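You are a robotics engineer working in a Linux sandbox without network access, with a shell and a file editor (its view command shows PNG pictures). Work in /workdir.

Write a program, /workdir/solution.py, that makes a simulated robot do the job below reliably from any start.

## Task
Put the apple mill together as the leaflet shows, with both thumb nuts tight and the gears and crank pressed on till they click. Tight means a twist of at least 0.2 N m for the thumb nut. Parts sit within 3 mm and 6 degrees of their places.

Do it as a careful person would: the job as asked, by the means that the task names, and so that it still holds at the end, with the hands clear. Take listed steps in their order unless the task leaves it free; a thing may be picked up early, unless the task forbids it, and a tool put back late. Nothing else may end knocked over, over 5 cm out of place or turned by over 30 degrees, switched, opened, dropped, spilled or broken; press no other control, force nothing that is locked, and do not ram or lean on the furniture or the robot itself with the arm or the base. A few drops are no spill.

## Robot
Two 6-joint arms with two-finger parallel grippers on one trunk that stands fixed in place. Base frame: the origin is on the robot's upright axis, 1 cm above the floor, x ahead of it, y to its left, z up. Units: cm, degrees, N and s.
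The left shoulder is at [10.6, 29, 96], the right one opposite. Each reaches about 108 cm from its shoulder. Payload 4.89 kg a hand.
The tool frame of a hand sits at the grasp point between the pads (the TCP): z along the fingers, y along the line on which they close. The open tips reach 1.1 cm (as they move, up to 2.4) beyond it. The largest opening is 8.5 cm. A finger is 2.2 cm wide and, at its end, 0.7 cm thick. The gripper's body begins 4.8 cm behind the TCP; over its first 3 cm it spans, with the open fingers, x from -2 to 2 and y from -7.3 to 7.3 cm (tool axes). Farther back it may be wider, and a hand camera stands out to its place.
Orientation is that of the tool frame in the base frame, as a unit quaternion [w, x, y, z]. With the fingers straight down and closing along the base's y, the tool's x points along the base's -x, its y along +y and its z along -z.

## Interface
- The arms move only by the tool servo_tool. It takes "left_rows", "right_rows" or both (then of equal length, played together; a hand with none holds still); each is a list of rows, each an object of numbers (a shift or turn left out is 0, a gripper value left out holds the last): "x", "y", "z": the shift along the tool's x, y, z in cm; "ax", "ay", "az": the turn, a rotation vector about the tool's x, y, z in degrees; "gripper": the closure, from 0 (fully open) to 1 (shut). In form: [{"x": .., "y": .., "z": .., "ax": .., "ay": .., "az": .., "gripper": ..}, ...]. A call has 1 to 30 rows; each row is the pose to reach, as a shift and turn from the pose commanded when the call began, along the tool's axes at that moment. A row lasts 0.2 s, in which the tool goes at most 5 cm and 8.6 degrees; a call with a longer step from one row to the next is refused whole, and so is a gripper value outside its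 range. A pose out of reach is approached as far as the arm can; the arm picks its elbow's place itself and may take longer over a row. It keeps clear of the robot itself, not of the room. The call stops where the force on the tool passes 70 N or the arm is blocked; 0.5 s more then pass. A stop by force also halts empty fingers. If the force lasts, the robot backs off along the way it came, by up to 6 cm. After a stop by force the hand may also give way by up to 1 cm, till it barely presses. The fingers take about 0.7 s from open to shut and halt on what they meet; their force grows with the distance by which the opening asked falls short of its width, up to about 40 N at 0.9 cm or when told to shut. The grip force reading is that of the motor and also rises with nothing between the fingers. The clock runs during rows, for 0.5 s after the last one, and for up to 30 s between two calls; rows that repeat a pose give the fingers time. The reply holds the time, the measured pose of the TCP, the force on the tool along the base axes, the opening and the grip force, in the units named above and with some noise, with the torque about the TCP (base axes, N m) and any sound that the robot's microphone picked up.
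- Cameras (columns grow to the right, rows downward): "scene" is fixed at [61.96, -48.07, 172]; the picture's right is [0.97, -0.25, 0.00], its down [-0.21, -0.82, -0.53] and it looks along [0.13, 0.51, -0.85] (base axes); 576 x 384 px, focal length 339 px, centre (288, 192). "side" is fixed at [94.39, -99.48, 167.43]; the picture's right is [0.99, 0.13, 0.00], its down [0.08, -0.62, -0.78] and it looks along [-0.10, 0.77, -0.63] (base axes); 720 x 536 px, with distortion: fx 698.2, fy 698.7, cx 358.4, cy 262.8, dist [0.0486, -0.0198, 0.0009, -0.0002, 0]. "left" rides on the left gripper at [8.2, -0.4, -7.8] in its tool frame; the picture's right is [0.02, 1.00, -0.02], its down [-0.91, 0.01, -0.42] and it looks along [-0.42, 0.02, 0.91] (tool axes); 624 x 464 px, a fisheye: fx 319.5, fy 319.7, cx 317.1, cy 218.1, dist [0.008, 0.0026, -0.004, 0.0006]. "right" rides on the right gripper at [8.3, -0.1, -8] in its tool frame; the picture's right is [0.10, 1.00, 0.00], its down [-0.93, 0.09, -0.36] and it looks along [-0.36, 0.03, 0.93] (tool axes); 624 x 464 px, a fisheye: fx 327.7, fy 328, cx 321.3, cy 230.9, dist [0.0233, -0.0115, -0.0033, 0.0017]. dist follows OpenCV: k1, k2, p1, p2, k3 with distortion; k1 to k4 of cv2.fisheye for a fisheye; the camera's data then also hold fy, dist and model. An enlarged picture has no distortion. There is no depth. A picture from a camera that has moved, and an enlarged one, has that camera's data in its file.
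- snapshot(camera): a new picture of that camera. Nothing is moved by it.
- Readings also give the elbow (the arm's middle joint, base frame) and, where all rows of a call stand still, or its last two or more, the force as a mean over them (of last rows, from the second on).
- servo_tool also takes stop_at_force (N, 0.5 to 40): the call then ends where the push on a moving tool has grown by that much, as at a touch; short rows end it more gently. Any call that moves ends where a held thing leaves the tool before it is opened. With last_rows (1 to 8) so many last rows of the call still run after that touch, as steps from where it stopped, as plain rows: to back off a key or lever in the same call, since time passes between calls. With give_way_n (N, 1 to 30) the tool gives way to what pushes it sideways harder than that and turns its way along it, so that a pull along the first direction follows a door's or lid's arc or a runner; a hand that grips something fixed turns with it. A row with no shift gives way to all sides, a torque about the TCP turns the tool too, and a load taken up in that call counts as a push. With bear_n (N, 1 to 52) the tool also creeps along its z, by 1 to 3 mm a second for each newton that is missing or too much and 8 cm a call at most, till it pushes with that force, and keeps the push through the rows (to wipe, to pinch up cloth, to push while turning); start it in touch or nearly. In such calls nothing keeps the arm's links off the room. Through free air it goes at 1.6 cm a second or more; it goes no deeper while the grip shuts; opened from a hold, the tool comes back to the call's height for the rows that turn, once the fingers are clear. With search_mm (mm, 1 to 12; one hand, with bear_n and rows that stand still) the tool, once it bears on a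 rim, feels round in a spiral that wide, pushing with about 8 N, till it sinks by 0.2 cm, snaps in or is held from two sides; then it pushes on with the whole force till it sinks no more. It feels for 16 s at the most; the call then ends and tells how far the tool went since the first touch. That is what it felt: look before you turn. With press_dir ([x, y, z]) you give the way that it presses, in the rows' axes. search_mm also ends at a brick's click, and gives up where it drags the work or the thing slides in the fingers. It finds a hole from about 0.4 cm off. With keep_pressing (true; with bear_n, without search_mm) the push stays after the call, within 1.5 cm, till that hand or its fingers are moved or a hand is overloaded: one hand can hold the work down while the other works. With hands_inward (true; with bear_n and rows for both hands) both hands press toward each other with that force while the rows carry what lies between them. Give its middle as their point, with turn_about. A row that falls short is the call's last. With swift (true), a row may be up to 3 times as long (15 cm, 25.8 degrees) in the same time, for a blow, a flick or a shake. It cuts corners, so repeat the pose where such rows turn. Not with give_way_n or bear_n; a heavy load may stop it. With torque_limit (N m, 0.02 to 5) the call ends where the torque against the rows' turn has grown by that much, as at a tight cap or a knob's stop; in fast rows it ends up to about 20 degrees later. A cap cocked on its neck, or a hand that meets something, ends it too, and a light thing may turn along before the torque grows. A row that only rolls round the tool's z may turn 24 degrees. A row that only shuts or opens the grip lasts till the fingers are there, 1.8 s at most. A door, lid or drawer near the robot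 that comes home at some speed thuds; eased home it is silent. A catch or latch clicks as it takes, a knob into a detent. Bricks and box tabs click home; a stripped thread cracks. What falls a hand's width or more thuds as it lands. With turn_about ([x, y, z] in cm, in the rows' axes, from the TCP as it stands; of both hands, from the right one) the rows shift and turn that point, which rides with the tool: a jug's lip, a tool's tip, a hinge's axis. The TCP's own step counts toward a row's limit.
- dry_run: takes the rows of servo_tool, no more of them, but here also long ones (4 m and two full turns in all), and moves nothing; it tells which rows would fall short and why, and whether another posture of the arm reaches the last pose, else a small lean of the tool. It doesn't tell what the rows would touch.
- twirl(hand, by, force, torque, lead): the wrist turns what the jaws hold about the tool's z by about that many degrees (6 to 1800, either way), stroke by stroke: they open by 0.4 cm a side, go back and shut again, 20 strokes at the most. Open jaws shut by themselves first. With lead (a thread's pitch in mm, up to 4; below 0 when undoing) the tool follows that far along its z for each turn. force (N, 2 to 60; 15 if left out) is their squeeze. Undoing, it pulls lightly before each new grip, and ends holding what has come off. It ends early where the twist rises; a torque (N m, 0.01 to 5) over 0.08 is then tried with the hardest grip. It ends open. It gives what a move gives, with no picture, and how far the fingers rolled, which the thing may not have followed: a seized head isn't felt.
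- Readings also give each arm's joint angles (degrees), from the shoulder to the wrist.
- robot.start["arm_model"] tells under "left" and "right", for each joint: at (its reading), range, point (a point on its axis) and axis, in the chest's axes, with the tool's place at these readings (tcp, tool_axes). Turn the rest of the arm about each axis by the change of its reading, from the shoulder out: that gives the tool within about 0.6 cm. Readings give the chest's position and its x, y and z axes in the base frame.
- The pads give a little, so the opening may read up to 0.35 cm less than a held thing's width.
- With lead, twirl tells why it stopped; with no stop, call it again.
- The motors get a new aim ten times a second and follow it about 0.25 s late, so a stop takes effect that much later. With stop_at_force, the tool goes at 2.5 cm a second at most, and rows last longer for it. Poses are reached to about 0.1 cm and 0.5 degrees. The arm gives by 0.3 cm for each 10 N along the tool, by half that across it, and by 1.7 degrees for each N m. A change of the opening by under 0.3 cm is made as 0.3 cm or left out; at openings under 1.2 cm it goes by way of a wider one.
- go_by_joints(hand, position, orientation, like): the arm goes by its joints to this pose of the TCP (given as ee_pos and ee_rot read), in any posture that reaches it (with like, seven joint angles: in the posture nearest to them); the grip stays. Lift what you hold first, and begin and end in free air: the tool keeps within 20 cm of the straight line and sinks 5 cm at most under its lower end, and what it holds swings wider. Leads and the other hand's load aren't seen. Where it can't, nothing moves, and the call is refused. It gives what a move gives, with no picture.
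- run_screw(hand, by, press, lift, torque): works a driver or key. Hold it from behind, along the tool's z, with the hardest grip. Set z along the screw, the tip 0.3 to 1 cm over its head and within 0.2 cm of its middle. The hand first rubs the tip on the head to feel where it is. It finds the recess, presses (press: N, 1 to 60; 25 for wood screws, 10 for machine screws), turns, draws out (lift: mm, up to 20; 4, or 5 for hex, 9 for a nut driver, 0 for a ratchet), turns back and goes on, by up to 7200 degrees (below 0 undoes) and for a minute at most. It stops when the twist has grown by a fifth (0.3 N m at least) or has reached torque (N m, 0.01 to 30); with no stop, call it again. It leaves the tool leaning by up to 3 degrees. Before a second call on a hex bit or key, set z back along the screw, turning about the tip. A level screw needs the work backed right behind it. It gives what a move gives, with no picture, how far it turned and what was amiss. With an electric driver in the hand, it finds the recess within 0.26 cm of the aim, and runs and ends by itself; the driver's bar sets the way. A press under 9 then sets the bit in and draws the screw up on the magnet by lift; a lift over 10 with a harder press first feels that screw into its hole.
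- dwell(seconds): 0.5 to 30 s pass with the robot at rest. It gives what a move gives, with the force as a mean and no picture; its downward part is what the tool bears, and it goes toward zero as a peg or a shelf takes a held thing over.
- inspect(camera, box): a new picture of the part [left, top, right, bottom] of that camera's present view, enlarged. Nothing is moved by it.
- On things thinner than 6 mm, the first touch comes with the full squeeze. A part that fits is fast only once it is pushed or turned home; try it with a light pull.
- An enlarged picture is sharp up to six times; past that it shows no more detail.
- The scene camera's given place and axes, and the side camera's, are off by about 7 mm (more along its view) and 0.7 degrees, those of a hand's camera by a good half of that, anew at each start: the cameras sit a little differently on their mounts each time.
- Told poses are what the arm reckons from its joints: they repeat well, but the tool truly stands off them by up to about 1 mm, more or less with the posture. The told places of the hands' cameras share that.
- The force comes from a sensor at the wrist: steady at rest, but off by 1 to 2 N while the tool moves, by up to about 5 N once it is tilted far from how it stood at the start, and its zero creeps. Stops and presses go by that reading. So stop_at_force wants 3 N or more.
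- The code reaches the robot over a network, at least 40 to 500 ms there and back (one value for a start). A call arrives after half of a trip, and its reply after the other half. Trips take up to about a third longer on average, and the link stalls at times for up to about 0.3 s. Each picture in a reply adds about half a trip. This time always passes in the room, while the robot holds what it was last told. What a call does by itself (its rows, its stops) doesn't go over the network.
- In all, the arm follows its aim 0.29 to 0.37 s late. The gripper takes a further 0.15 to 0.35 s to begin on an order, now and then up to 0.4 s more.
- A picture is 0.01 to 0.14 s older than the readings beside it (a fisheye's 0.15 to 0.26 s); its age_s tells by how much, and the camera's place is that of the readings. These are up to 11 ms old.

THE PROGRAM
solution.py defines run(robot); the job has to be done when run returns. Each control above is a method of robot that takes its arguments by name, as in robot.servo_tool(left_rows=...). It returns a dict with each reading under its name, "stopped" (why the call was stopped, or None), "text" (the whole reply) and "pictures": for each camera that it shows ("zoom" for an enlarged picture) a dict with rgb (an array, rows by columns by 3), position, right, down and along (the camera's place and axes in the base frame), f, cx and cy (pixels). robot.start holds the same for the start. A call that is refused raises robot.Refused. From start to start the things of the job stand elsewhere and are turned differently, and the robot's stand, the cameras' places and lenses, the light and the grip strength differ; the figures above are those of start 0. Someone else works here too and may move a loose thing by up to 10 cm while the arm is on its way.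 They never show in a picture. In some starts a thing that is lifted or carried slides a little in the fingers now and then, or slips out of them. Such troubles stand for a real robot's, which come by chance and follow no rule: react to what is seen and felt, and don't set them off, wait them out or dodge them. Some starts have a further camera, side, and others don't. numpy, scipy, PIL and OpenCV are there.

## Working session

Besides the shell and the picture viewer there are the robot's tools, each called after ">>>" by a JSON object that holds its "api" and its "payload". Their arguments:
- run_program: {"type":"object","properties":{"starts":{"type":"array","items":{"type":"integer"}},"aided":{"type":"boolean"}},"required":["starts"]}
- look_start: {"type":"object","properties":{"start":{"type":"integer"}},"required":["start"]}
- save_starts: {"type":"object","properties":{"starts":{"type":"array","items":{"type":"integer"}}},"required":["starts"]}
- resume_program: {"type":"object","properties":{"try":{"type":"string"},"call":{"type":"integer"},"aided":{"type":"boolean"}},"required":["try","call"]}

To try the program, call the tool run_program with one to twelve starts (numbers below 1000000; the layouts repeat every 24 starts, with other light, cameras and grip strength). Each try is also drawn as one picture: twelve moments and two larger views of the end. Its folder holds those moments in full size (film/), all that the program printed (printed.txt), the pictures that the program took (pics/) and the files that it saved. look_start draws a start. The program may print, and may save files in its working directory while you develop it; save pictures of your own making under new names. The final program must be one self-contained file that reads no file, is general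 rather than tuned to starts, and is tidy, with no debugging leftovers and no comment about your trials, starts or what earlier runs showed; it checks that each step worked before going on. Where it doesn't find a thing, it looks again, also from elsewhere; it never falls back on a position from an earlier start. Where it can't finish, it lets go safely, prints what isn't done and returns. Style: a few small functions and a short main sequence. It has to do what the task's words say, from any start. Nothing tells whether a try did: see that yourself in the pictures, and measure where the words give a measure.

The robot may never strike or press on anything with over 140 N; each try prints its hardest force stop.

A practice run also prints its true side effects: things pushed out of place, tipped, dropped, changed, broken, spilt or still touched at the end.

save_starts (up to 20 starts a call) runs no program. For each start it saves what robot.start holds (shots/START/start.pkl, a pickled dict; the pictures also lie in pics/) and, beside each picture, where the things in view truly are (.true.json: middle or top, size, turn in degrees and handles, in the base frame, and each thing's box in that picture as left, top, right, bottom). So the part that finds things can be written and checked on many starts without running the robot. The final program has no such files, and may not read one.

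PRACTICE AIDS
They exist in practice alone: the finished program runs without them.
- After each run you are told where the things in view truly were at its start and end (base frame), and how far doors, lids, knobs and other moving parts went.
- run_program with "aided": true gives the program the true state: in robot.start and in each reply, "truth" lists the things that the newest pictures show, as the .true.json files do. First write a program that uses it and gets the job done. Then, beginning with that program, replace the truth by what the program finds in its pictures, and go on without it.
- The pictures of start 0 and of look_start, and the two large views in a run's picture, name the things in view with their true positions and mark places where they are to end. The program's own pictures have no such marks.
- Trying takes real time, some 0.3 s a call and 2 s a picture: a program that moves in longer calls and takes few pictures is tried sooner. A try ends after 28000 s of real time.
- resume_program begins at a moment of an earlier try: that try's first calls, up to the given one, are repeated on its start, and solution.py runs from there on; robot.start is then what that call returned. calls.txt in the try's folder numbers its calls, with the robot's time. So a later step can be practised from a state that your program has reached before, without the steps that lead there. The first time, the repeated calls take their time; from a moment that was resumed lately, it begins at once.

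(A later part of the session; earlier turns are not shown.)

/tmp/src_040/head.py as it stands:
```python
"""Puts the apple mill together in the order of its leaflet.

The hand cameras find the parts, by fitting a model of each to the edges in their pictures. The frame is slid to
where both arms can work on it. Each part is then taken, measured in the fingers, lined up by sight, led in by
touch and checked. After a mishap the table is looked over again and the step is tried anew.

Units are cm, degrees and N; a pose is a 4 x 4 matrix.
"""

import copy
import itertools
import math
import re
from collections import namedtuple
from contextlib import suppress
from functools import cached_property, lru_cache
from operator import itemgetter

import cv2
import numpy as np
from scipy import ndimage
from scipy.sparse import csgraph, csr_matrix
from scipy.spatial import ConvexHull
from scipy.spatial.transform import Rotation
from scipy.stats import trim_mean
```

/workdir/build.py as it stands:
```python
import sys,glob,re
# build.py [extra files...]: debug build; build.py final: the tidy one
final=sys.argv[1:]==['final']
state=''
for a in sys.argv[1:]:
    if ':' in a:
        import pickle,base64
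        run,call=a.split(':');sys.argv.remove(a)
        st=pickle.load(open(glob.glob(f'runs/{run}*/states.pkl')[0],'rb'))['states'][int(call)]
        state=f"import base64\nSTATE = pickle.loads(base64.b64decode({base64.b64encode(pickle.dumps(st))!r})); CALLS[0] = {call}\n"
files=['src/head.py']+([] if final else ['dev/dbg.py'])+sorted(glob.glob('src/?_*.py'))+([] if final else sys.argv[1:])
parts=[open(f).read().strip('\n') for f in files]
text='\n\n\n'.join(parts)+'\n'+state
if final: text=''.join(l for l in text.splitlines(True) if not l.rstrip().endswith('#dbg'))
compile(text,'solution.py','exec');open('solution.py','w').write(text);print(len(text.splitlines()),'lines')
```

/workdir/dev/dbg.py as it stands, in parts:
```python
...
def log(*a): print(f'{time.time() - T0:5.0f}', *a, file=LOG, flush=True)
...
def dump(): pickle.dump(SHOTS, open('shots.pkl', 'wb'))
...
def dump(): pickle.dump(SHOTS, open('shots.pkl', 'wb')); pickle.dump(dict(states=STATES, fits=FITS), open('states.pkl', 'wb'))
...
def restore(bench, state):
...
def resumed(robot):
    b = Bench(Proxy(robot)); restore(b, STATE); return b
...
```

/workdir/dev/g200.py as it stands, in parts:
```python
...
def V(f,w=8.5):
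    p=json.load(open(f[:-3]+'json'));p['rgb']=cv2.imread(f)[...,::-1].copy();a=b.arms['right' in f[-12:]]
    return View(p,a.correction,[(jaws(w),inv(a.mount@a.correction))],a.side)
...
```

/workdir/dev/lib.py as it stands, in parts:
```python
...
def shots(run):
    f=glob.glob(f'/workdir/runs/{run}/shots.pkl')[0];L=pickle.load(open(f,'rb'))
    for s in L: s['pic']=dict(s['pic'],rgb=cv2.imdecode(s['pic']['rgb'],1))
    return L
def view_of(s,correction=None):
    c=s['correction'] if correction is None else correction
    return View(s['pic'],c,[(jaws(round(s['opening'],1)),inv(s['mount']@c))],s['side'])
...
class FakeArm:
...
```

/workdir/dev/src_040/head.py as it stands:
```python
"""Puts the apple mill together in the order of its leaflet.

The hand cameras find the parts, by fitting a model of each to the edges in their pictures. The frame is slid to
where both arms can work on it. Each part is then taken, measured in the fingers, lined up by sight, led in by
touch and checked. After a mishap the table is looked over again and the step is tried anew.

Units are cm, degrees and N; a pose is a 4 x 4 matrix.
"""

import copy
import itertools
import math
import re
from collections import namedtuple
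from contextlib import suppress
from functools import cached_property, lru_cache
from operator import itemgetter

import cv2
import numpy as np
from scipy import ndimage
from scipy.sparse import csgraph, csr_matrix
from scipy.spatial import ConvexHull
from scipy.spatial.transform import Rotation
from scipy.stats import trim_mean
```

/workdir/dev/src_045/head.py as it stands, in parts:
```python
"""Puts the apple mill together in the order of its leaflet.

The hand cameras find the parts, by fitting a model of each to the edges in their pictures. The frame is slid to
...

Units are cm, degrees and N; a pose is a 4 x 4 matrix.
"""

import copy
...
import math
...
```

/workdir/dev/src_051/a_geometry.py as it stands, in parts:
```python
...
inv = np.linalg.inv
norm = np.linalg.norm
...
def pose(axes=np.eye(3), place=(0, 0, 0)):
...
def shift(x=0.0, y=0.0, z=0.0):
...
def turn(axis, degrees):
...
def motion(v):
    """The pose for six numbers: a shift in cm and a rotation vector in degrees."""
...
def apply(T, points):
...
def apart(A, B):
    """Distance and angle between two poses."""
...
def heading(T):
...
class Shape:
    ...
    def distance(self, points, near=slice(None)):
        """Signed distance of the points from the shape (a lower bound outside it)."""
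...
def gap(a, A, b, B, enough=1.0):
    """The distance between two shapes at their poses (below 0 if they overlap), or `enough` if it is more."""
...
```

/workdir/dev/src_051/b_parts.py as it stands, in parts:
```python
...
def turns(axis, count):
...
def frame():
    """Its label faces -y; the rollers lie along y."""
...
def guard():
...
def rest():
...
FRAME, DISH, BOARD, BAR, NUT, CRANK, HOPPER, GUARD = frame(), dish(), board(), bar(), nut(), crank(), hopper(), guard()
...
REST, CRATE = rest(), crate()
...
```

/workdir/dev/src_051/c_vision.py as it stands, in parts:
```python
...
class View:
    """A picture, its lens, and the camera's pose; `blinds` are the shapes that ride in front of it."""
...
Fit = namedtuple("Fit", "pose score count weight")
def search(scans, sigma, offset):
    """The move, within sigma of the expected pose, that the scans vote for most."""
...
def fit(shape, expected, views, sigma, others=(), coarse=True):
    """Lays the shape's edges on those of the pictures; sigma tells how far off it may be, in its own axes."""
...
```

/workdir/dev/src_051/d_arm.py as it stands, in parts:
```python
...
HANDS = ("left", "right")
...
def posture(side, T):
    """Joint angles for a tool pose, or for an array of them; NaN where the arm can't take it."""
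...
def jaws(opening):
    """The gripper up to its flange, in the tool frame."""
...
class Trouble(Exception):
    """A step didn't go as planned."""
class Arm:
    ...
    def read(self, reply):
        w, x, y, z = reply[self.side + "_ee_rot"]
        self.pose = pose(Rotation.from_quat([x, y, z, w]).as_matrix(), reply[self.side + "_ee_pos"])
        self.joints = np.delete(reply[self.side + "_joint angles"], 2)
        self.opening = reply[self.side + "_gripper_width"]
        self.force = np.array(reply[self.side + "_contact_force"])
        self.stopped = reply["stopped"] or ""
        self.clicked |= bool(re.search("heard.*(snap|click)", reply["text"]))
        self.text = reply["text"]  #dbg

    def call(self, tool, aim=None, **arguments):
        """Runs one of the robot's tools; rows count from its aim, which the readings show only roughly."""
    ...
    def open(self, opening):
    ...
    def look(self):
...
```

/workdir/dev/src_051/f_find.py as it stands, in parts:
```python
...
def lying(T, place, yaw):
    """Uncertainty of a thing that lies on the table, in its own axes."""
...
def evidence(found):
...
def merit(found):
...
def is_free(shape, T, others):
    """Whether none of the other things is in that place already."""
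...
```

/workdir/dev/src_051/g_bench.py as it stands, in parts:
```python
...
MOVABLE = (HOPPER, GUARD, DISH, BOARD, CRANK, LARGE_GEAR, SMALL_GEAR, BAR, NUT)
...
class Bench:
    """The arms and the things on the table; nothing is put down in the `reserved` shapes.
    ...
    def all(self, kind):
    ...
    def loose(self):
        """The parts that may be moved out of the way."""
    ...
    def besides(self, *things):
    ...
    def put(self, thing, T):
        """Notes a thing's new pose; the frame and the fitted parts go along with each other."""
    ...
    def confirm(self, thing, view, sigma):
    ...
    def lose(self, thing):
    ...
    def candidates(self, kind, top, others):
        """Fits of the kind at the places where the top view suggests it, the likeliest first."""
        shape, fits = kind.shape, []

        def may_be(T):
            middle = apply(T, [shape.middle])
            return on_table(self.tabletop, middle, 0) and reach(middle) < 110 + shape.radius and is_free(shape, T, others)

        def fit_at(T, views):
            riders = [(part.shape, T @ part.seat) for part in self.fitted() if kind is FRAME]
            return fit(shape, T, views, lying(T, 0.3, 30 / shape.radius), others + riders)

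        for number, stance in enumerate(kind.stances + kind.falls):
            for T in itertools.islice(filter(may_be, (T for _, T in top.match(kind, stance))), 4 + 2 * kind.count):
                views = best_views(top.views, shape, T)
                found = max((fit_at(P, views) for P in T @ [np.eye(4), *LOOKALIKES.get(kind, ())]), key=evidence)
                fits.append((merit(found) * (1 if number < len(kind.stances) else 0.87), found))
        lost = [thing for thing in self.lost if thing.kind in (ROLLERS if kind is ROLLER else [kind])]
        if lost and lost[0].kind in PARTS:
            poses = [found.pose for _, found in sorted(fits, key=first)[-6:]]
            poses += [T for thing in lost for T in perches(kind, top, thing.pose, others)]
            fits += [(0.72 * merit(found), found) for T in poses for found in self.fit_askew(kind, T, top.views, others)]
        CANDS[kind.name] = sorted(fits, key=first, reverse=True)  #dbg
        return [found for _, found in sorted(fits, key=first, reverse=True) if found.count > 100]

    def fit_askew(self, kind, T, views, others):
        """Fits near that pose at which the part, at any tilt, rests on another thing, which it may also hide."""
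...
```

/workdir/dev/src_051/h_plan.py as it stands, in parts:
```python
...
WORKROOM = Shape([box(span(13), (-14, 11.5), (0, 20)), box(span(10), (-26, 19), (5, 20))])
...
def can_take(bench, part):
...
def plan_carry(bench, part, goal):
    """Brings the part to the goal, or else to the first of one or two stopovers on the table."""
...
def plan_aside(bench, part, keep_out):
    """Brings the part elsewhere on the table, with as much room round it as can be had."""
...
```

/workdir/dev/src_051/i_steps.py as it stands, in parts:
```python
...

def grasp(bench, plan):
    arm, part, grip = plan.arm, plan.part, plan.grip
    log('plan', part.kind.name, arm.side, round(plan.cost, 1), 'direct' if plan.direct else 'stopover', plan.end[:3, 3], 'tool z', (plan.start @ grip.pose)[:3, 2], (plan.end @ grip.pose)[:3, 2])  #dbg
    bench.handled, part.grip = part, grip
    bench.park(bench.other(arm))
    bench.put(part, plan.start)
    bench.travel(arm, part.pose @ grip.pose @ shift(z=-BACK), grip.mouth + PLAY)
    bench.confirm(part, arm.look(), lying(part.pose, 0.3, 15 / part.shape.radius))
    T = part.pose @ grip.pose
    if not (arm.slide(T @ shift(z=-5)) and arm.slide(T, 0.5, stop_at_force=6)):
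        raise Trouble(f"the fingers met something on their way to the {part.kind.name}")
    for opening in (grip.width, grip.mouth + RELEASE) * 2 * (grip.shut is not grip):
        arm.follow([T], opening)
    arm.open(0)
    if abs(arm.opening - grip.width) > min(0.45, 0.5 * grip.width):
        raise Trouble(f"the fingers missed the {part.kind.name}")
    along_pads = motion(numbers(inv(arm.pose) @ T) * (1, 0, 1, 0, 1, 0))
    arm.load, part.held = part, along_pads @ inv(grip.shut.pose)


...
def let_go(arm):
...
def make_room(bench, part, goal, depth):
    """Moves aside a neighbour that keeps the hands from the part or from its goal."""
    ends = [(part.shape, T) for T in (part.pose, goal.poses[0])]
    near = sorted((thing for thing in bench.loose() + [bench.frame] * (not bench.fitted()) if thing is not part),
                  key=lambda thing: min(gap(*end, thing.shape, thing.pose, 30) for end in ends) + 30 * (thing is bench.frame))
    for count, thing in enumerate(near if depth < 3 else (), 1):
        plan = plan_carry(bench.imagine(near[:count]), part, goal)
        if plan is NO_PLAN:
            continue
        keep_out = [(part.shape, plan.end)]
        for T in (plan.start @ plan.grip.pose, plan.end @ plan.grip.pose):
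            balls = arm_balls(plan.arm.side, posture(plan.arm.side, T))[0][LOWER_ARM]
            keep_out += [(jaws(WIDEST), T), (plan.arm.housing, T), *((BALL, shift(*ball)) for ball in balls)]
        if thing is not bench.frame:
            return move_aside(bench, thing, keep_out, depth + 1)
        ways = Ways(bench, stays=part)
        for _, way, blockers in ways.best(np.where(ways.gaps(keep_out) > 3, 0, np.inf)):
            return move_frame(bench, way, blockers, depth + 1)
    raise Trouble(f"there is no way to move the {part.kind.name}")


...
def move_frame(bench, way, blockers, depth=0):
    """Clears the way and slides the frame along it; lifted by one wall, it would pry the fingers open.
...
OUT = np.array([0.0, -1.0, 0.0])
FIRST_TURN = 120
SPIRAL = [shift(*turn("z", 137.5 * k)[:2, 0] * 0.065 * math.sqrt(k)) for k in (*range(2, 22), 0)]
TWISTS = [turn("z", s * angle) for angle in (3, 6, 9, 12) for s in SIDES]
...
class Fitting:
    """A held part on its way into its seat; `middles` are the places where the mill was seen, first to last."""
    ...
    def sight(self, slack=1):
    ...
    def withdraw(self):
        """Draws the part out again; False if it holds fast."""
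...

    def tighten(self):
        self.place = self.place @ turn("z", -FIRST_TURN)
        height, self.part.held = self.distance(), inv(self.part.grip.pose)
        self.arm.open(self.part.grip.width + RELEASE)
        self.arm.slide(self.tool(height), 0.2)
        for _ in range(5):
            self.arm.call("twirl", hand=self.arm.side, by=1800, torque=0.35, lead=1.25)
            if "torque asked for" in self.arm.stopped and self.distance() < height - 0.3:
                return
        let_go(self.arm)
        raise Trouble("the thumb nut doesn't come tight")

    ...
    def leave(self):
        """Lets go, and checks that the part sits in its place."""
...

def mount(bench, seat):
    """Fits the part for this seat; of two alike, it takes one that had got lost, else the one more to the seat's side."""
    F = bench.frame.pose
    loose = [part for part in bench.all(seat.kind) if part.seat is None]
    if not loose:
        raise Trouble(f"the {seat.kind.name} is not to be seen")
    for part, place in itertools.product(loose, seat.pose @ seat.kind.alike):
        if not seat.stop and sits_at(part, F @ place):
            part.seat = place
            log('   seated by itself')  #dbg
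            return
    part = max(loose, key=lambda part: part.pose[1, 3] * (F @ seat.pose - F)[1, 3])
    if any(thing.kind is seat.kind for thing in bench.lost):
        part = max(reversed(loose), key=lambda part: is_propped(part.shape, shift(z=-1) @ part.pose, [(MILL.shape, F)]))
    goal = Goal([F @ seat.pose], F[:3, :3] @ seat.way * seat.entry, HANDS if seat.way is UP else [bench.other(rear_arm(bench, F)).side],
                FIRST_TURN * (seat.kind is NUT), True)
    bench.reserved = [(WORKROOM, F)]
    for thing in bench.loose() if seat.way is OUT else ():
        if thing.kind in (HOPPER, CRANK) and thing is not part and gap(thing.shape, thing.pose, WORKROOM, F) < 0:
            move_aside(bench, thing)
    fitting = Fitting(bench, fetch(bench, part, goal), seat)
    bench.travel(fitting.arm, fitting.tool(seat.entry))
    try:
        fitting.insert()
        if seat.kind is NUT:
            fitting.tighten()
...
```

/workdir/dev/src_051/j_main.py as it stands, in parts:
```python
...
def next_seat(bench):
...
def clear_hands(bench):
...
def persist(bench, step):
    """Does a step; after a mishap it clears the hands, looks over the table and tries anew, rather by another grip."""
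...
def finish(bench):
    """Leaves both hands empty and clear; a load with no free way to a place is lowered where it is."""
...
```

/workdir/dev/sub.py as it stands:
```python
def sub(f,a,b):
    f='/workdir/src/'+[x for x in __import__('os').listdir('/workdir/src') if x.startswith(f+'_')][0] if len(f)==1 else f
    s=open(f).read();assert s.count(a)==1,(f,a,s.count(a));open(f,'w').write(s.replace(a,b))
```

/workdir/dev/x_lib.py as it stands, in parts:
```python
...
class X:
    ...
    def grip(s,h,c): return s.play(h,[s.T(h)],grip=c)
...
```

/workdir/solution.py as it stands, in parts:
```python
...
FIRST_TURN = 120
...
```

```bash
cd /workdir; grep -h "^def is_free" -A9 src/*.py; grep -h "^def gap" -A16 src/a_geometry.py; grep -h "def closest" -A12 src/a_geometry.py; grep -n "is_free" src/*.py | cut -c1-170; cat > dev/g200b.py <<'EOF'
exec(open('/workdir/dev/lib.py').read())
b=Bench.__new__(Bench);b.arms=[FakeArm(s) for s in HANDS];b.handled=None;restore(b,pickle.load(open('/workdir/dev/g200.pkl','rb')))
g=b.all(GUARD)[0];r=b.all(REST)[0];o=b.besides(g)
for name,T in (('sunk',g.pose),('upright',shift(77.9,41.4,74.9)@turn('z',163)),('true',shift(78.3,42.6,76.0)@turn('z',-17)@turn('x',90)),('mirror',shift(77.6,40.5,76.1)@turn('z',164)@turn('x',90))):
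    g.pose=T;p=plan_aside(b,g,[(WORKROOM,b.frame.pose)])
    print(name,[is_free(g.shape,shift(z=z)@T,o) for z in (0,1)],round(gap(g.shape,T,r.shape,r.pose),2),can_take(b,g),round(p.cost,1),p.direct)
EOF
python3 dev/g200b.py
```

```text
def is_free(shape, T, others):
    """Whether none of the other things is in that place already."""
    return all(gap(shape, T, other, P) > -0.45 and norm(apply(T, shape.middle) - apply(P, other.middle)) > 1.5
               for other, P in others)


def is_propped(shape, T, others):
    return any(gap(shape, T, other, P) < 0.4 for other, P in others if other not in (LEAFLET.shape, CRATE.shape))


def gap(a, A, b, B, enough=1.0):
    """The distance between two shapes at their poses (below 0 if they overlap), or `enough` if it is more."""
    if norm(apply(A, a.middle) - apply(B, b.middle)) > a.radius + b.radius + enough:
        return enough
    T = inv(B) @ A
    return min(b.closest(apply(T, a.skin), enough), a.closest(apply(inv(T), b.skin), enough))
    def closest(self, points, enough):
        """The least distance of any of the points from the shape, or `enough` if it is more."""
        low, high = self.bounds[:, 0] - enough, self.bounds[:, 1] + enough
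        points = points[((points > low.min(0)) & (points < high.max(0))).all(1)]
        near = ((points.max(0, initial=-1e9) > low) & (points.min(0, initial=1e9) < high)).all(1)
        return min(enough, self.distance(points, near).min()) if near.any() else enough


def gap(a, A, b, B, enough=1.0):
    """The distance between two shapes at their poses (below 0 if they overlap), or `enough` if it is more."""
    if norm(apply(A, a.middle) - apply(B, b.middle)) > a.radius + b.radius + enough:
        return enough
    T = inv(B) @ A
src/f_find.py:97:def is_free(shape, T, others):
src/f_find.py:115:        return is_propped(shape, shift(z=-0.7) @ T, others) and is_free(shape, shift(z=1) @ T, others)
src/g_bench.py:220:            return on_table(self.tabletop, middle, 0) and reach(middle) < 110 + shape.radius and is_free(shape, T, others)
src/g_bench.py:258:            is_new = len(poses) < len(kinds) and is_free(kind.shape, found.pose, [(kind.shape, T) for T in poses])
src/g_bench.py:259:            if is_seen(kind, found) and is_new and any(is_free(kind.shape, shift(z=z) @ found.pose, others) for z in (0, 1)):
sunk [True, True] -0.2 False inf None
upright [False, False] 0.19 True 1.0 True
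true [False, False] 0.1 True 24.0 False
mirror [False, False] 0.2 True 23.3 False
```

```bash
cd /workdir; python3 - <<'EOF'
exec(open('dev/sub.py').read())
sub('f','''    """Whether none of the other things is in that place already."""
    return all(gap(shape, T, other, P) > -0.45 and norm(apply(T, shape.middle) - apply(P, other.middle)) > 1.5
               for other, P in others)
''','''    """Whether none of the other things is in that place already; a hollow one has room for another in its middle."""
    middle, hollow = apply(T, shape.middle), {kind.shape for kind in (DISH, REST, HOPPER, FRAME)} - {shape}
    return all(gap(shape, T, other, P) > -0.45 and (other in hollow or norm(middle - apply(P, other.middle)) > 1.5)
               for other, P in others)
''')
sub('g','''                fits.append((merit(found) * (1 if number < len(kind.stances) else 0.87), found))
''','''                is_sunk = any(gap(shape, found.pose, rest.shape, rest.pose) < -0.1 for rest in self.all(REST) * (kind in MOVABLE))
                fits.append((merit(found) * (0.6 if is_sunk else 1 if number < len(kind.stances) else 0.87), found))
''')
sub('i','''            return move_frame(bench, way, blockers, depth + 1)
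    raise Trouble(f"there is no way''','''            return move_frame(bench, way, blockers, depth + 1)
    bench.lose(part)
    raise Trouble(f"there is no way''')
sub('i','''    """Moves aside a neighbour that keeps the hands from the part or from its goal."""''',
'''    """Moves aside a neighbour that keeps the hands from the part or its goal; failing that, the part is sought anew."""''')
sub('d','''        self.stopped = reply["stopped"] or ""
''','''        self.stopped = reply["stopped"] or ""
        self.rolled = sum(map(float, re.findall(r"fingers rolled: ([-\\d.]+)", reply["text"])))
''')
sub('i','FIRST_TURN = 120\n','FIRST_TURN, PITCH = 120, 0.125\n')
sub('i','''    def tighten(self):
''','''    def tighten(self):
        """Runs the nut down; it is tight if the twist rises, but only after the turns that its way takes."""
''')
sub('i','''            self.arm.call("twirl", hand=self.arm.side, by=1800, torque=0.35, lead=1.25)
            if "torque asked for" in self.arm.stopped and self.distance() < height - 0.3:
''','''            self.arm.call("twirl", hand=self.arm.side, by=1800, torque=0.35, lead=10 * PITCH)
            height -= PITCH * self.arm.rolled / 360
            log('    nut height', round(height, 2))  #dbg
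            if "torque asked for" in self.arm.stopped and height < 0.45:
''')
sub('i','''def mount(bench, seat):
''','''def finish_nut(bench, plan, seat):
    """Takes hold of a nut that was left on its stud, and tightens it if its thread has caught."""
    if not plan.direct:
        raise Trouble("no hand can get at the thumb nut on its stud")
    grasp(bench, plan)
    fitting = Fitting(bench, plan, seat)
    if fitting.withdraw():
        raise Trouble("the thumb nut lay loose on its stud")
    fitting.sight()
    fitting.tighten()
    fitting.leave()


def mount(bench, seat):
''')
sub('i','''    bench.reserved = [(WORKROOM, F)]
    for thing in bench.loose() if''','''    if seat.kind is NUT and apart(part.pose, F @ seat.pose)[0] < 1.1 and part.pose[2, 2] > 0.95:
        return finish_nut(bench, plan_carry(bench, part, goal), seat)
    bench.reserved = [(WORKROOM, F)]
    for thing in bench.loose() if''')
EOF
sed -i "s/\[:4\]\])/[:3]])/" dev/g200.py
cat >> dev/g200.py <<'EOF'
ROLLS=[shift(z=1.1)@T@shift(z=-1.1) for T in turns('x',4)];T0=shift(78.3,42.6,76.0)@turn('z',-17)@turn('x',90);o=b.besides(g)
for lo,hi in ((685,717),(723,756),(760,793),(796,830),(720,720)):
    vs=[V(f,8.5 if lo!=hi else 3.8) for f in sorted(glob.glob(d+'*.png')) if lo<=int(os.path.basename(f)[:3])<=hi]
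    print(lo,[(round(f.score,2),f.count,round(merit(f),2),round(evidence(f))) for R in ROLLS for f in [max(b.fit_askew(GUARD,T0@R,vs,o),key=merit,default=Fit(0,0,1,0))]])
print('close',[(round(f.score,2),f.count,round(evidence(f))) for R in ROLLS for f in [fit(GUARD.shape,T0@R,vs,lying(T0@R,.3,1.5),o)]])
EOF
python3 dev/g200.py | grep -v "roller rest \[\]" | cut -c1-260
```

```text
[('finger guard', [69.1, 68.6, 74.2], 4), ('roller rest', [76.7, 41.8, 74.3], 17), ('apple crate', [103.7, 72.1, 74.1], 90)] 74.16869875997375
[('roller rest', [76.7, 41.8, 74.3], 17, [0.0, 0.0, 1.0]), ('finger guard', [77.9, 41.4, 74.9], 163, [-0.0, 0.05, 1.0])] ['finger guard']
   finger guard [(2.03, 0.78, 807, [77.9, 41.4, 74.9], [-0.0, 0.1, 1.0]), (2.01, 0.77, 803, [77.9, 41.4, 74.9], [-0.0, 0.1, 1.0]), (2.01, 0.77, 801, [77.9, 41.4, 74.9], [-0.0, 0.1, 1.0])]
confirmed
[('roller rest', [76.7, 41.8, 74.3], 17, [0.0, 0.0, 1.0]), ('finger guard', [78.3, 42.6, 76.1], -17, [0.01, 1.0, 0.0])] ['finger guard', 'finger guard']
   finger guard [(1.87, 0.72, 896, [78.3, 42.6, 76.1], [0.0, 1.0, 0.0]), (1.87, 0.72, 899, [78.3, 42.6, 76.1], [0.0, 1.0, 0.0]), (1.86, 0.72, 897, [78.3, 42.6, 76.1], [0.0, 1.0, 0.0])]
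can take True 23.63724323444567
[('roller rest', [76.7, 41.8, 74.3], 17, [0.0, 0.0, 1.0]), ('finger guard', [78.3, 42.6, 76.1], -17, [0.01, 1.0, 0.0])] ['finger guard', 'finger guard']
   finger guard []
can take True 23.63724323444567
685 [(0.75, 964, 2.81, 486), (0.66, 1058, 2.36, 438), (0.68, 855, 2.33, 369), (0.74, 866, 2.66, 424)]
723 [(0.73, 945, 2.64, 450), (0.6, 1050, 2.02, 372), (0.67, 917, 2.32, 386), (0.7, 867, 2.44, 390)]
760 [(0.76, 882, 2.75, 446), (0.61, 1041, 2.03, 371), (0.65, 918, 2.22, 371), (0.7, 852, 2.42, 382)]
796 [(0.79, 797, 2.89, 434), (0.63, 1077, 2.2, 414), (0.7, 928, 2.47, 415), (0.74, 880, 2.66, 429)]
720 [(0, 1, -0.25, 0), (0, 1, -0.25, 0), (0, 1, -0.25, 0), (0, 1, -0.25, 0)]
close [(0.9, 128, 83), (0.52, 158, 42), (0.75, 143, 71), (0.6, 121, 42)]
```

```bash
cd /workdir; cat > dev/faces.py <<'EOF'
exec(open('/workdir/dev/lib.py').read())
import json
ROLLS=np.array([shift(z=1.1)@T@shift(z=-1.1) for T in turns('x',4)])
def scores(T,v,o): return np.array([[fit(GUARD.shape,P,[v],sg(P),o).score for P in T@ROLLS] for sg in (lambda P:lying(P,.3,1.5),lambda P:(.2,.2,.2,1,1,1))])
st=pickle.load(open('/workdir/dev/g200.pkl','rb'));a=st['arms'][0];f='/workdir/runs/051_start200/pics/720_left.png'
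p=json.load(open(f[:-3]+'json'));p['rgb']=cv2.imread(f)[...,::-1].copy();v=View(p,a['correction'],[(jaws(3.8),inv(motion(a['mounts'][0])@a['correction']))],'left')
for T in (shift(77.9,41.4,74.9)@turn('z',163)@turn('x',3),shift(77.6,40.5,76.1)@turn('z',164)@turn('x',91)): print('200',scores(T,v,[]).round(2).tolist())
M=[]
for d in sorted(glob.glob('/workdir/runs/0[234]*')):
    if not os.path.exists(d+'/states.pkl') or not os.path.exists(d+'/shots.pkl'): continue
    Fs=[f for f in pickle.load(open(d+'/states.pkl','rb'))['fits'] if f['name']=='finger guard']
    if not Fs: continue
    S=pickle.load(open(d+'/shots.pkl','rb'))
    for f in {f['shot']:f for f in Fs if 3.6<S[f['shot']]['opening']<8}.values():
        s=dict(S[f['shot']]);s['pic']=dict(s['pic'],rgb=cv2.imdecode(s['pic']['rgb'],1));sc=scores(f['pose'],view_of(s),[]);m=sc[:,1:].max(1)-sc[:,0]
        tilt=[t['tilt'] for t in s['truth'] or [] if t['name']=='finger guard'];M.append(m)
        if tilt!=[0] or m.max()>-0.03: print(os.path.basename(d),tilt,f['pose'][2,:3].round(1),round(f['score'],2),sc.round(2).tolist())
print(len(M),np.percentile(M,[10,50,90,100],axis=0).T)
EOF
python3 dev/faces.py; grep -E "checkpoint.*(bearing bar|thumb nut)" runs/042_start36/log.txt | tr -s ' ' | tr '\n' ';'
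```

```text
200 [[0.69, 0.85, 0.61, 0.92], [0.75, 0.86, 0.64, 0.93]]
200 [[0.8, 0.52, 0.91, 0.61], [0.85, 0.52, 0.91, 0.76]]
027_start3 [] [ 0. -0.  1.] 0.93 [[0.93, 0.46, 0.67, 0.46], [0.95, 0.48, 0.69, 0.48]]
028_start4 [90] [-1. -0. -0.] 0.82 [[0.82, 0.48, 0.86, 0.46], [0.83, 0.48, 0.86, 0.47]]
039_start147 [40] [0.  0.6 0.8] 0.87 [[0.89, 0.42, 0.64, 0.46], [0.88, 0.44, 0.65, 0.46]]
67 [[-0.26 -0.25 -0.16  0.03]
 [-0.26 -0.25 -0.16  0.03]]
 619 checkpoint 245 hover bearing bar; 630 checkpoint 250 done bearing bar; 687 checkpoint 275 hover bearing bar; 756 checkpoint 282 done bearing bar; 775 checkpoint 292 hover thumb nut; 795 checkpoint 300 done thumb nut; 817 checkpoint 310 hover thumb nut; 839 checkpoint 318 done thumb nut;
```

```bash
cd /workdir; python3 - <<'EOF'
exec(open('dev/sub.py').read())
sub('i','''def grasp(bench, plan):
''','''def check_face(bench, guard, view):
    """Sees from close by on which face the guard lies; from afar they look much the same."""
    poses = guard.pose @ shift(*guard.shape.middle) @ turns("x", 4) @ shift(*-guard.shape.middle)
    fits = [fit(guard.shape, T, [view], lying(T, 0.3, 1.5), bench.besides(guard)) for T in poses]
    best = max(fits, key=lambda found: found.score)
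    log('    faces', [round(found.score, 2) for found in fits])  #dbg
    if best.score > max(0.7, fits[0].score + 0.07):
        guard.pose, bench.handled = best.pose, None
        raise Trouble("the finger guard lies on another face")


def grasp(bench, plan):
''')
sub('i','''    bench.confirm(part, arm.look(), lying(part.pose, 0.3, 15 / part.shape.radius))
    T = part.pose @ grip.pose
''','''    view = arm.look()
    if part.kind is GUARD:
        check_face(bench, part, view)
    bench.confirm(part, view, lying(part.pose, 0.3, 15 / part.shape.radius))
    T = part.pose @ grip.pose
''')
EOF
cat > dev/t_nut.py <<'EOF'
import traceback
def run(robot):
    try:
        b = resumed(robot); t = Fitting.tighten; n = [0]
        def tighten(s):
            n[0] += 1
            if n[0] == 1: let_go(s.arm); raise Trouble('injected before the twirls')
            t(s)
            if n[0] == 3: let_go(s.arm); raise Trouble('injected after the twirls')
        Fitting.tighten = tighten
        for _ in range(2): print(persist(b, mount_next), next_seat(b).kind.name)
        clear_hands(b)
    except Exception: log(traceback.format_exc()); print(traceback.format_exc()[-600:])
    dump()
EOF
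python3 build.py dev/t_nut.py 042_start36:282; grep -c snapshot runs/051_start200/calls.txt; grep snapshot runs/051_start200/calls.txt | tail -83 | head -3
```

```text
2198 lines
274
660 1834.2 s snapshot
662 1839.0 s snapshot
664 1874.2 s snapshot
```

>>> {"api": "resume_program", "payload": {"try": "042_start36", "call": 282}}

```text
start 36: the program ran to its end; ended at 1341 s after 156 calls; force stops 0; side effects: none; picture: runs/054_start36/film.png
truly, at the start (base frame, cm): mill frame middle [82.3, 10.1, 81.0], turned -81.0 degrees; pulp dish middle [73.0, 30.3, 76.1], turned -75.0 degrees; long roller middle [90.2, 47.0, 77.8], turned 110.0 degrees; short roller middle [92.3, 38.1, 77.8], turned 110.0 degrees; scraper board middle [64.9, 39.6, 78.2], turned -92.0 degrees; bearing bar middle [74.5, -39.3, 74.4], turned -100.0 degrees; scraper board middle [62.3, 45.0, 78.2], turned -81.0 degrees; bearing bar middle [98.4, -39.9, 74.4], turned -98.0 degrees; hopper middle [93.4, -12.0, 78.1], turned 9.0 degrees; finger guard middle [94.0, 30.0, 74.9], turned 6.0 degrees; large gear middle [85.3, -32.7, 75.2], turned 90.0 degrees; small gear middle [99.9, 7.1, 75.2], turned -77.0 degrees; crank middle [74.3, -23.4, 75.0], turned 24.0 degrees; thumb nut middle [63.8, 1.4, 74.8], turned 54.0 degrees; thumb nut middle [75.6, -6.1, 74.8], turned 70.0 degrees; roller rest middle [90.2, 42.3, 75.9], turned 110.0 degrees
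truly, at the end (base frame, cm): mill frame middle [73.9, 18.6, 81.0], turned -37.0 degrees; pulp dish middle [74.6, 19.6, 77.5], turned -37.0 degrees; long roller middle [76.0, 16.5, 85.3], turned -37.0 degrees; short roller middle [72.1, 20.9, 85.3], turned -37.0 degrees; scraper board middle [80.0, 15.6, 86.2], turned -37.0 degrees; bearing bar middle [79.0, 25.2, 86.6], turned 143.0 degrees; scraper board middle [69.4, 23.6, 86.2], turned -37.0 degrees; bearing bar middle [70.4, 13.9, 86.6], turned 143.0 degrees; hopper middle [93.4, -12.0, 78.1], turned 9.0 degrees; finger guard middle [65.9, 60.0, 74.9], turned 2.0 degrees; large gear middle [85.3, -32.7, 75.2], turned 90.0 degrees; small gear middle [99.9, 7.1, 75.2], turned -77.0 degrees; crank middle [74.3, -23.4, 75.0], turned 24.0 degrees; thumb nut middle [78.9, 25.2, 88.2], turned -176.0 degrees; thumb nut middle [70.4, 13.9, 88.2], turned 26.0 degrees
Mishap: injected before the twirls.
True thumb nut
Mishap: injected after the twirls.
True small gear
```

```bash
cd /workdir; f=$(ls -d runs/*_start36 | tail -1); grep -E "TROUBLE|nut height|twirl|found thumb|seated|plan " $f/log.txt | tr -s ' ' | sed "s/{.*}//; s/ F \[.*w / w /" | cut -c1-120
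```

```text
 581 plan thumb nut left 0.6 direct [70.4 13.65 87.16] tool z [ 0. -0. -1.] [-0.01 0. -1. ]
 620 TROUBLE injected before the twirls 
 712 found thumb nut 0.64 [70.16 13.6 87.94] -136 [ 0.15 -0.04 0.99]
 712 plan thumb nut left 0.8 direct [70.45 13.67 87.19] tool z [-0.14 -0.07 -0.99] [-0. 0. -1.]
 845 #353 l twirl 0  at [70.39 13.97 90.36] err w 4.41 
 845 nut height 0.22
 944 #354 l twirl 0  at [70.47 13.95 90.07] err w 4.2 
 944 nut height -0.1
 985 #355 l twirl 0  at [70.35 14.01 90.03] err w 4.27 the twist at the wrist rose to the torque asked for
 985 nut height -0.13
 989 seated thumb nut 0.61 [ 0. 0.01 -0.03 -0.31 0.22 -0. ]
 989 plan thumb nut left 0.7 direct [79.18 25.02 87.14] tool z [-0. -0. -1.] [-0.01 -0. -1. ]
 1129 #380 l twirl 0  at [79.12 24.99 90.65] err w 4.38 
 1129 nut height 0.45
 1222 #381 l twirl 0  at [79.09 25.03 90.38] err w 4.38 
 1222 nut height 0.13
 1279 #382 l twirl 0  at [79.1 25.03 90.35] err w 4.27 the twist at the wrist rose to the torque asked for
 1279 nut height 0.06
 1281 TROUBLE injected after the twirls 
 1374 found thumb nut 0.7 [78.97 25. 87.32] 0 [ 0. -0.02 1. ]
 1375 plan thumb nut left 1.6 direct [79.16 25.03 87.12] tool z [ 0. -0.02 -1. ] [-0.01 0. -1. ]
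 1445 #433 l twirl 0  at [79.5 25.88 90.41] err w 4.2 the twist at the wrist rose to the torque asked for
 1445 nut height 0.02
 1448 seated thumb nut 0.63 [ 0.01 -0.02 -0.02 0.19 -0.15 -0. ]
```

```bash
cd /workdir; grep -E "#(37[7-9]|42[5-9]|43[0-5]) " runs/054_start36/log.txt | grep -v shot | tr -s ' ' | sed -e 's/\[ /[/g; s/ \]/]/g; s/the force on the tool changed.*/TOUCH/; s/{.hand.*}//; s/stop_at_force/sf/' | cut -c1-175; python3 - <<'EOF'
exec(open('/workdir/dev/lib.py').read())
S=pickle.load(open('/workdir/runs/054_start36/shots.pkl','rb'))
for s in S[-3:]: print(s['call'],s['pose'][:3,3],round(heading(s['pose'])),posture(s['side'],s['pose']))
EOF
grep -h "^def nut" -A9 src/b_parts.py | grep -E "grips|Kind"; grep -h "^def strain" -A12 src/d_arm.py
```

```text
 1038 #377 l 23 {'sf': 4} at [79.08 24.98 90.94] err [0. -0.02 3.23 0.05 0.15 -0.15] F [-0.2 -0.6 -0.6] M [0.1 0.03 -0.02] w 2.87 stopped in row 3 (left hand): TOUCH
 1039 #378 l 1 at [79.08 24.98 90.95] err [0. -0. -0.01 -0. -0. -0.] F [0. -0.8 0.] M [0.12 0.0 0.0] w 3.57 
 1040 #379 l 2 at [79.18 25.06 90.93] err [0.03 -0.03 -0.02 0.16 -0.21 0.] F [0.2 -0.8 -0.3] M [0.13 0.01 -0.02] w 3.57 
 1402 #425 l 27 {'sf': 4} at [79. 25.07 90.36] err [-0.02 0.05 3.78 -0.09 0.03 -0.26] F [-1.2 -0.5 -0.2] M [-0.36 -0.35 0.17] w 2.83 stopped in row 3 (left hand): TOUCH
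 1405 #427 l 1 at [79. 25.07 90.36] err [0. 0. 0. 0. 0. 0.] F [-0.1 -0.8 -0.1] M [0.13 -0.02 0.0] w 3.64 
 1409 #428 l 30 at [79.1 25.25 90.37] err [0. -0.03 -0.02 0.1 -0.01 0.11] F [0. -0.6 -0.3] M [0.09 -0.01 -0.03] w 3.64 
 1414 #429 l 30 at [79.19 25.49 90.37] err [0. -0.01 -0.02 0.14 0.11 0.14] F [-0.3 -0.9 -0.1] M [0.13 -0.05 -0.01] w 3.64 
 1421 #430 l 30 at [79.37 25.71 90.38] err [-0.01 0.08 -0.04 0.02 -0.29 0.14] F [-0.9 -0.4 0.1] M [0.08 -0.06 -0.01] w 3.64 
 1426 #431 l 30 at [79.36 25.88 90.35] err [-0.05 -0.01 -0.01 0.11 0.14 0.3] F [0. -1. -0.3] M [0.14 -0.01 -0.02] w 3.64 
 1427 #432 l 5 at [79.37 25.98 90.36] err [0. -0.05 -0.02 0.1 -0.05 0.24] F [-0.3 -0.7 -0.1] M [0.12 -0.04 -0.01] w 3.64 
 1445 #433 l twirl 0  at [79.5 25.88 90.41] err F [-0.2 -0.6 -0.5] M [0.09 -0.01 -0.01] w 4.2 the twist at the wrist rose to the torque asked for
 1446 #434 l 1 at [79.5 25.88 90.42] err [-0. -0. -0.01 0. -0. -0.] F [0. -0.9 -0.4] M [0.14 0.0 -0.01] w 4.2 
 1447 #435 l 5 at [79.49 25.87 99.43] err [-0.03 -0.01 -0.02 0.15 -0.05 -0.] F [-0.1 -0.7 -0.4] M [0.09 0.0 -0.03] w 4.2 
421 [79.   25.19 99.36] -136 [  2.34  36.    64.06 100.17  88.88  46.77]
426 [79.03 25.08 90.35] -134 [  2.45  39.69  71.46 111.12  88.98  48.12]
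436 [79.48 25.9  99.41] 51 [   2.17   36.76   62.65   99.24   90.1  -126.47]
    grips = [g for tilt in TILTS for g in pinches(shift(z=0.6 - abs(tilt) / 130), 2.8, [tilt])]
    grips += [g for tilt in (45, 125, 135, 145) for g in pinches(shift(-0.3, 0, 0.92) @ turn("y", tilt), 2.8, [0], ROUGH)]
    return Kind("thumb nut", shape, turns("z", 24), grips=grips, count=2, falls=[DOWN, ON_END, turn("y", 50.5)])
def strain(side, T):
    """How awkward a tool pose is for the arm: 0 at ease, infinite near a limit."""
    _, _, elbow, _, bend, roll = np.moveaxis(posture(side, T), -1, 0)
    excess = np.maximum([(abs(elbow - 85) - 51) / 19, (abs(bend - 90) - 40) / 27, (abs(roll) - 135) / 32], 0)
    return np.where((excess < 1).all(0), 3 * (excess ** 2).sum(0), np.inf)


# For each link, the balls (x, y, z, radius) that cover it.
LINK_BALLS = [np.array(balls, float) for balls in (
    [(0, 13.8, z, 7) for z in range(0, 44, 7)] + [(0, 6, UPPER_ARM, 7)],
    [(0, 0, z, 6.5 if z < 6 else 5.3) for z in range(0, 41, 5)] + [(0, 5, FOREARM, 5.3)],
    [(x, 0, 0, 5.2) for x in (-2, 2, 6)],
    [(0, 0, z, 5) for z in (2, -2, -6)] + [(0, 0, -10, 4.5)])]
```

```bash
cd /workdir; sed -n '/#425 /,/#437 /p' runs/054_start36/log.txt | grep -E " fit " | tr -s ' ' | cut -c1-110; python3 - <<'EOF'
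import glob,re,numpy as np
o=[]
for f in sorted(glob.glob('runs/0[2345]*/log.txt')):
    last=None
    for l in open(f):
        m=re.search(r'fit frame ([\d.]+) (\d+) \[(.*?)\]',l)
        if m: v=np.array(m[3].split(),float);last=(float(np.hypot(*v[:2]).round(2)),float(v[5]),float(m[1]),int(m[2]),f.split('/')[1])
        if ' twirl ' in l and last: o.append(last);last=None
o.sort();print(len(o),'median',o[len(o)//2]);print(*o[-6:],sep='\n');print('scores',np.percentile([x[2] for x in o],[0,5,50]))
EOF
```

```text
 1403 fit thumb nut 0.62 100 [-0. 0.06 -0.04 -0.19 0.03 -0. ]
 1403 fit thumb nut 0.64 89 [ 0.17 0.05 -0.23 -0.2 -0.93 -0. ]
 1403 fit frame 0.34 30 [-0.06 0.15 0.01 -0.03 -0.01 0.07]
 1403 fit frame 0.42 60 [-0.32 0.84 0.19 -0.11 -0.1 0.34]
 1448 fit frame 0.6 257 [ 0.2 -0.88 -0.02 -0.02 -0.01 0.51]
 1448 fit thumb nut 0.63 104 [ 0.01 -0.02 -0.02 0.19 -0.15 -0. ]
56 median (0.03, -0.0, 0.75, 201, '033_start79')
(0.08, -0.1, 0.81, 244, '030_start59')
(0.09, -0.23, 0.78, 210, '029_start7')
(0.09, 0.09, 0.74, 313, '054_start36')
(0.33, -0.65, 0.76, 348, '037_start131')
(0.46, -1.26, 0.71, 264, '030_start78')
(0.9, 0.34, 0.42, 60, '054_start36')
scores [0.42  0.615 0.77 ]
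```

```bash
cd /workdir; python3 - <<'EOF'
exec(open('dev/sub.py').read())
sub('i','''        self.place = self.place @ turn("z", -FIRST_TURN)
''','''        self.place = min(self.place @ NUT.alike, key=lambda T: apart(self.bench.frame.pose @ T, self.part.pose)[1])
''')
sub('i','''    fitting.sight()
    fitting.tighten()
''','''    bench.put(bench.frame, shift(*(plan.part.pose - plan.end)[:2, 3]) @ bench.frame.pose)
    fitting.tighten()
''')
import pickle,base64
st=pickle.load(open('dev/g200.pkl','rb'))
open('dev/t_guard.py','w').write(f'''import traceback, base64
STATE = pickle.loads(base64.b64decode({base64.b64encode(pickle.dumps(st))!r}))
def run(robot):
    try:
        b = resumed(robot); b.reserved = [(WORKROOM, b.frame.pose)]
        b.all(GUARD)[0].pose = shift(77.9, 41.4, 74.9) @ turn("z", 163) @ turn("x", 3)
        print(persist(b, mount_next), next_seat(b)); finish(b)
    except Exception: log(traceback.format_exc()); print(traceback.format_exc()[-600:])
    dump()
''')
EOF
grep snapshot runs/051_start200/calls.txt | tail -82 | head -1; python3 build.py dev/t_nut.py 042_start36:282
```

```text
662 1839.0 s snapshot
2198 lines
```

>>> {"api": "resume_program", "payload": {"try": "042_start36", "call": 282}}

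```text
start 36: the program ran to its end; ended at 1496 s after 215 calls; force stops 0; side effects: none; picture: runs/055_start36/film.png
truly, at the start (base frame, cm): mill frame middle [82.3, 10.1, 81.0], turned -81.0 degrees; pulp dish middle [73.0, 30.3, 76.1], turned -75.0 degrees; long roller middle [90.2, 47.0, 77.8], turned 110.0 degrees; short roller middle [92.3, 38.1, 77.8], turned 110.0 degrees; scraper board middle [64.9, 39.6, 78.2], turned -92.0 degrees; bearing bar middle [74.5, -39.3, 74.4], turned -100.0 degrees; scraper board middle [62.3, 45.0, 78.2], turned -81.0 degrees; bearing bar middle [98.4, -39.9, 74.4], turned -98.0 degrees; hopper middle [93.4, -12.0, 78.1], turned 9.0 degrees; finger guard middle [94.0, 30.0, 74.9], turned 6.0 degrees; large gear middle [85.3, -32.7, 75.2], turned 90.0 degrees; small gear middle [99.9, 7.1, 75.2], turned -77.0 degrees; crank middle [74.3, -23.4, 75.0], turned 24.0 degrees; thumb nut middle [63.8, 1.4, 74.8], turned 54.0 degrees; thumb nut middle [75.6, -6.1, 74.8], turned 70.0 degrees; roller rest middle [90.2, 42.3, 75.9], turned 110.0 degrees
truly, at the end (base frame, cm): mill frame middle [73.4, 18.7, 81.0], turned -40.0 degrees; pulp dish middle [74.2, 19.6, 77.5], turned -40.0 degrees; long roller middle [75.4, 16.5, 85.3], turned -40.0 degrees; short roller middle [71.7, 21.1, 85.3], turned -40.0 degrees; scraper board middle [79.3, 15.4, 86.2], turned -40.0 degrees; bearing bar middle [78.8, 25.0, 86.6], turned 140.0 degrees; scraper board middle [69.2, 23.9, 86.2], turned -40.0 degrees; bearing bar middle [69.7, 14.2, 86.6], turned 140.0 degrees; hopper middle [93.4, -12.0, 78.1], turned 9.0 degrees; finger guard middle [65.9, 60.0, 74.9], turned 2.0 degrees; large gear middle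 [85.3, -32.7, 75.2], turned 90.0 degrees; small gear middle [99.9, 7.1, 75.2], turned -77.0 degrees; crank middle [74.3, -23.4, 75.0], turned 24.0 degrees; thumb nut middle [78.8, 25.1, 88.2], turned 15.0 degrees; thumb nut middle [69.7, 14.2, 88.2], turned -150.0 degrees
Mishap: the frame is not where it was.
Mishap: injected before the twirls.
True thumb nut
Mishap: injected after the twirls.
True small gear
```

```bash
cd /workdir; f=$(ls -d runs/*_start36 | tail -1); grep -E "TROUBLE|nut height|twirl 0|plan " $f/log.txt | tr -s ' ' | sed "s/{.*}//; s/ F \[.*w / w /" | cut -c1-75; python3 build.py dev/t_guard.py
```

```text
 4 plan thumb nut left 0.6 direct [70.4 13.65 87.16] tool z [ 0. -0. -1.] [
 119 TROUBLE the frame is not where it was 
 220 plan thumb nut left 0.6 direct [69.63 14.12 87.25] tool z [-0. 0. -1.]
 264 TROUBLE injected before the twirls 
 357 plan thumb nut left 1.4 direct [69.67 14.1 87.19] tool z [-0.1 -0.1 -0
 493 #422 l twirl 0  at [69.65 14.11 90.71] err w 4.3 
 493 nut height 0.49
 604 #423 l twirl 0  at [69.5 14.15 90.42] err w 4.2 
 604 nut height 0.18
 642 #424 l twirl 0  at [69.57 14.12 90.36] err w 4.2 the twist at the wris
 642 nut height 0.16
 646 plan thumb nut left 1.3 direct [78.8 25.02 87.18] tool z [-0. -0. -1.]
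 789 #445 l twirl 0  at [78.82 25.02 90.71] err w 4.2 
 789 nut height 0.49
 888 #446 l twirl 0  at [78.79 25.04 90.39] err w 4.2 
 888 nut height 0.18
 942 #447 l twirl 0  at [78.75 25.02 90.35] err w 4.2 the twist at the wris
 942 nut height 0.1
 944 TROUBLE injected after the twirls 
 1047 plan thumb nut left 2.5 direct [78.88 25.01 87.09] tool z [ 0.03 -0.0
 1094 #493 l twirl 0  at [78.87 25. 90.23] err w 4.3 the twist at the wrist
 1094 nut height 0.04
2191 lines
```

>>> {"api": "resume_program", "payload": {"try": "051_start200", "call": 662}}

```text
start 200: the program ran to its end; ended at 2170 s after 131 calls; force stops 0; side effects: none; picture: runs/056_start200/film.png
truly, at the start (base frame, cm): mill frame middle [88.8, 19.9, 81.3], turned 96.0 degrees; pulp dish middle [59.9, 40.0, 76.4], turned -173.0 degrees; long roller middle [71.9, 42.1, 78.1], turned -163.0 degrees; short roller middle [80.9, 43.6, 78.1], turned -163.0 degrees; scraper board middle [58.8, 49.5, 78.5], turned -98.0 degrees; bearing bar middle [71.4, -22.2, 74.8], turned -157.0 degrees; scraper board middle [56.8, 57.3, 78.5], turned -101.0 degrees; bearing bar middle [94.3, -21.6, 74.8], turned -99.0 degrees; hopper middle [91.2, -4.0, 78.4], turned 31.0 degrees; finger guard middle [69.0, 68.5, 75.3], turned -176.0 degrees; large gear middle [83.5, -27.7, 75.6], turned -106.0 degrees; small gear middle [65.6, 18.8, 75.6], turned 32.0 degrees; crank middle [63.6, 0.7, 75.4], turned -6.0 degrees; thumb nut middle [75.7, -13.9, 75.2], turned -157.0 degrees; thumb nut middle [66.1, 26.0, 75.2], turned 162.0 degrees
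truly, at the end (base frame, cm): mill frame middle [70.1, 3.2, 81.3], turned -162.0 degrees; pulp dish middle [70.5, 2.0, 77.8], turned 18.0 degrees; long roller middle [67.2, 2.6, 85.6], turned -162.0 degrees; short roller middle [73.1, 3.4, 85.6], turned -162.0 degrees; scraper board middle [64.2, -0.1, 86.5], turned -162.0 degrees; bearing bar middle [72.7, -4.7, 86.9], turned -162.0 degrees; scraper board middle [76.8, 4.0, 86.5], turned -162.0 degrees; bearing bar middle [68.4, 8.7, 86.9], turned -162.0 degrees; hopper middle [70.5, 2.0, 92.9], turned 18.0 degrees; finger guard middle [70.5, 2.0, 97.0], turned -162.0 degrees; large gear middle [64.8, 10.2, 85.6], turned 18.0 degrees; small gear middle [70.4, 12.0, 85.6], turned -164.0 degrees; crank middle [63.4, 14.3, 82.6], turned -162.0 degrees; thumb nut middle [72.7, -4.8, 88.5], turned 150.0 degrees; thumb nut middle [68.3, 8.8, 88.5], turned -178.0 degrees
Mishap: the finger guard lies on another face.
Mishap: the finger guard slipped out of the fingers.
True None
```

```bash
cd /workdir; python3 build.py final; f=$(ls -d runs/*_start200 | tail -1); grep -E "TROUBLE|faces|found |plan |off centre|seated" $f/log.txt | tr -s ' ' | cut -c1-110
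```

```text
2105 lines
 1866 plan finger guard left 1.5 direct [70.5 2. 95.85] tool z [-0.02 -0.05 -1. ] [ 0. 0. -1.]
 1872 faces [0.57, 0.9, 0.49, 0.81]
 1872 TROUBLE the finger guard lies on another face 
 1996 plan finger guard left 24.4 stopover [69. 30. 84.37] tool z [ 0.54 -0.21 -0.82] [ 0.64 0.51 -0.57]
 2024 faces [0.88, 0.49, 0.78, 0.58]
 2052 plan finger guard left 4.6 direct [75. 72. 74.17] tool z [ 0.4 -0.5 -0.77] [ 0.17 -0.75 -0.64]
 2059 faces [0.6, 0.38, 0.43, 0.37]
 2090 plan finger guard left 0.0 direct [70.5 2. 95.85] tool z [-0. 0. -1.] [ 0. 0. -1.]
 2095 faces [0.91, 0.47, 0.66, 0.48]
 2104 TROUBLE the finger guard slipped out of the fingers 
 2208 found finger guard 0.89 [74.36 71.74 74.22] 99 [0. 0. 1.]
 2208 plan finger guard left 0.0 direct [70.5 2. 95.85] tool z [-0. 0. -1.] [-0. -0. -1.]
 2218 faces [0.92, 0.46, 0.67, 0.48]
 2303 off centre [-0.25 0.2 ]
 2309 off centre [0.07 0.11]
 2314 off centre [0.06 0.03]
 2323 seated finger guard 0.91 [ 0.03 -0.03 0.08 0.03 -0.42 0.06]
```

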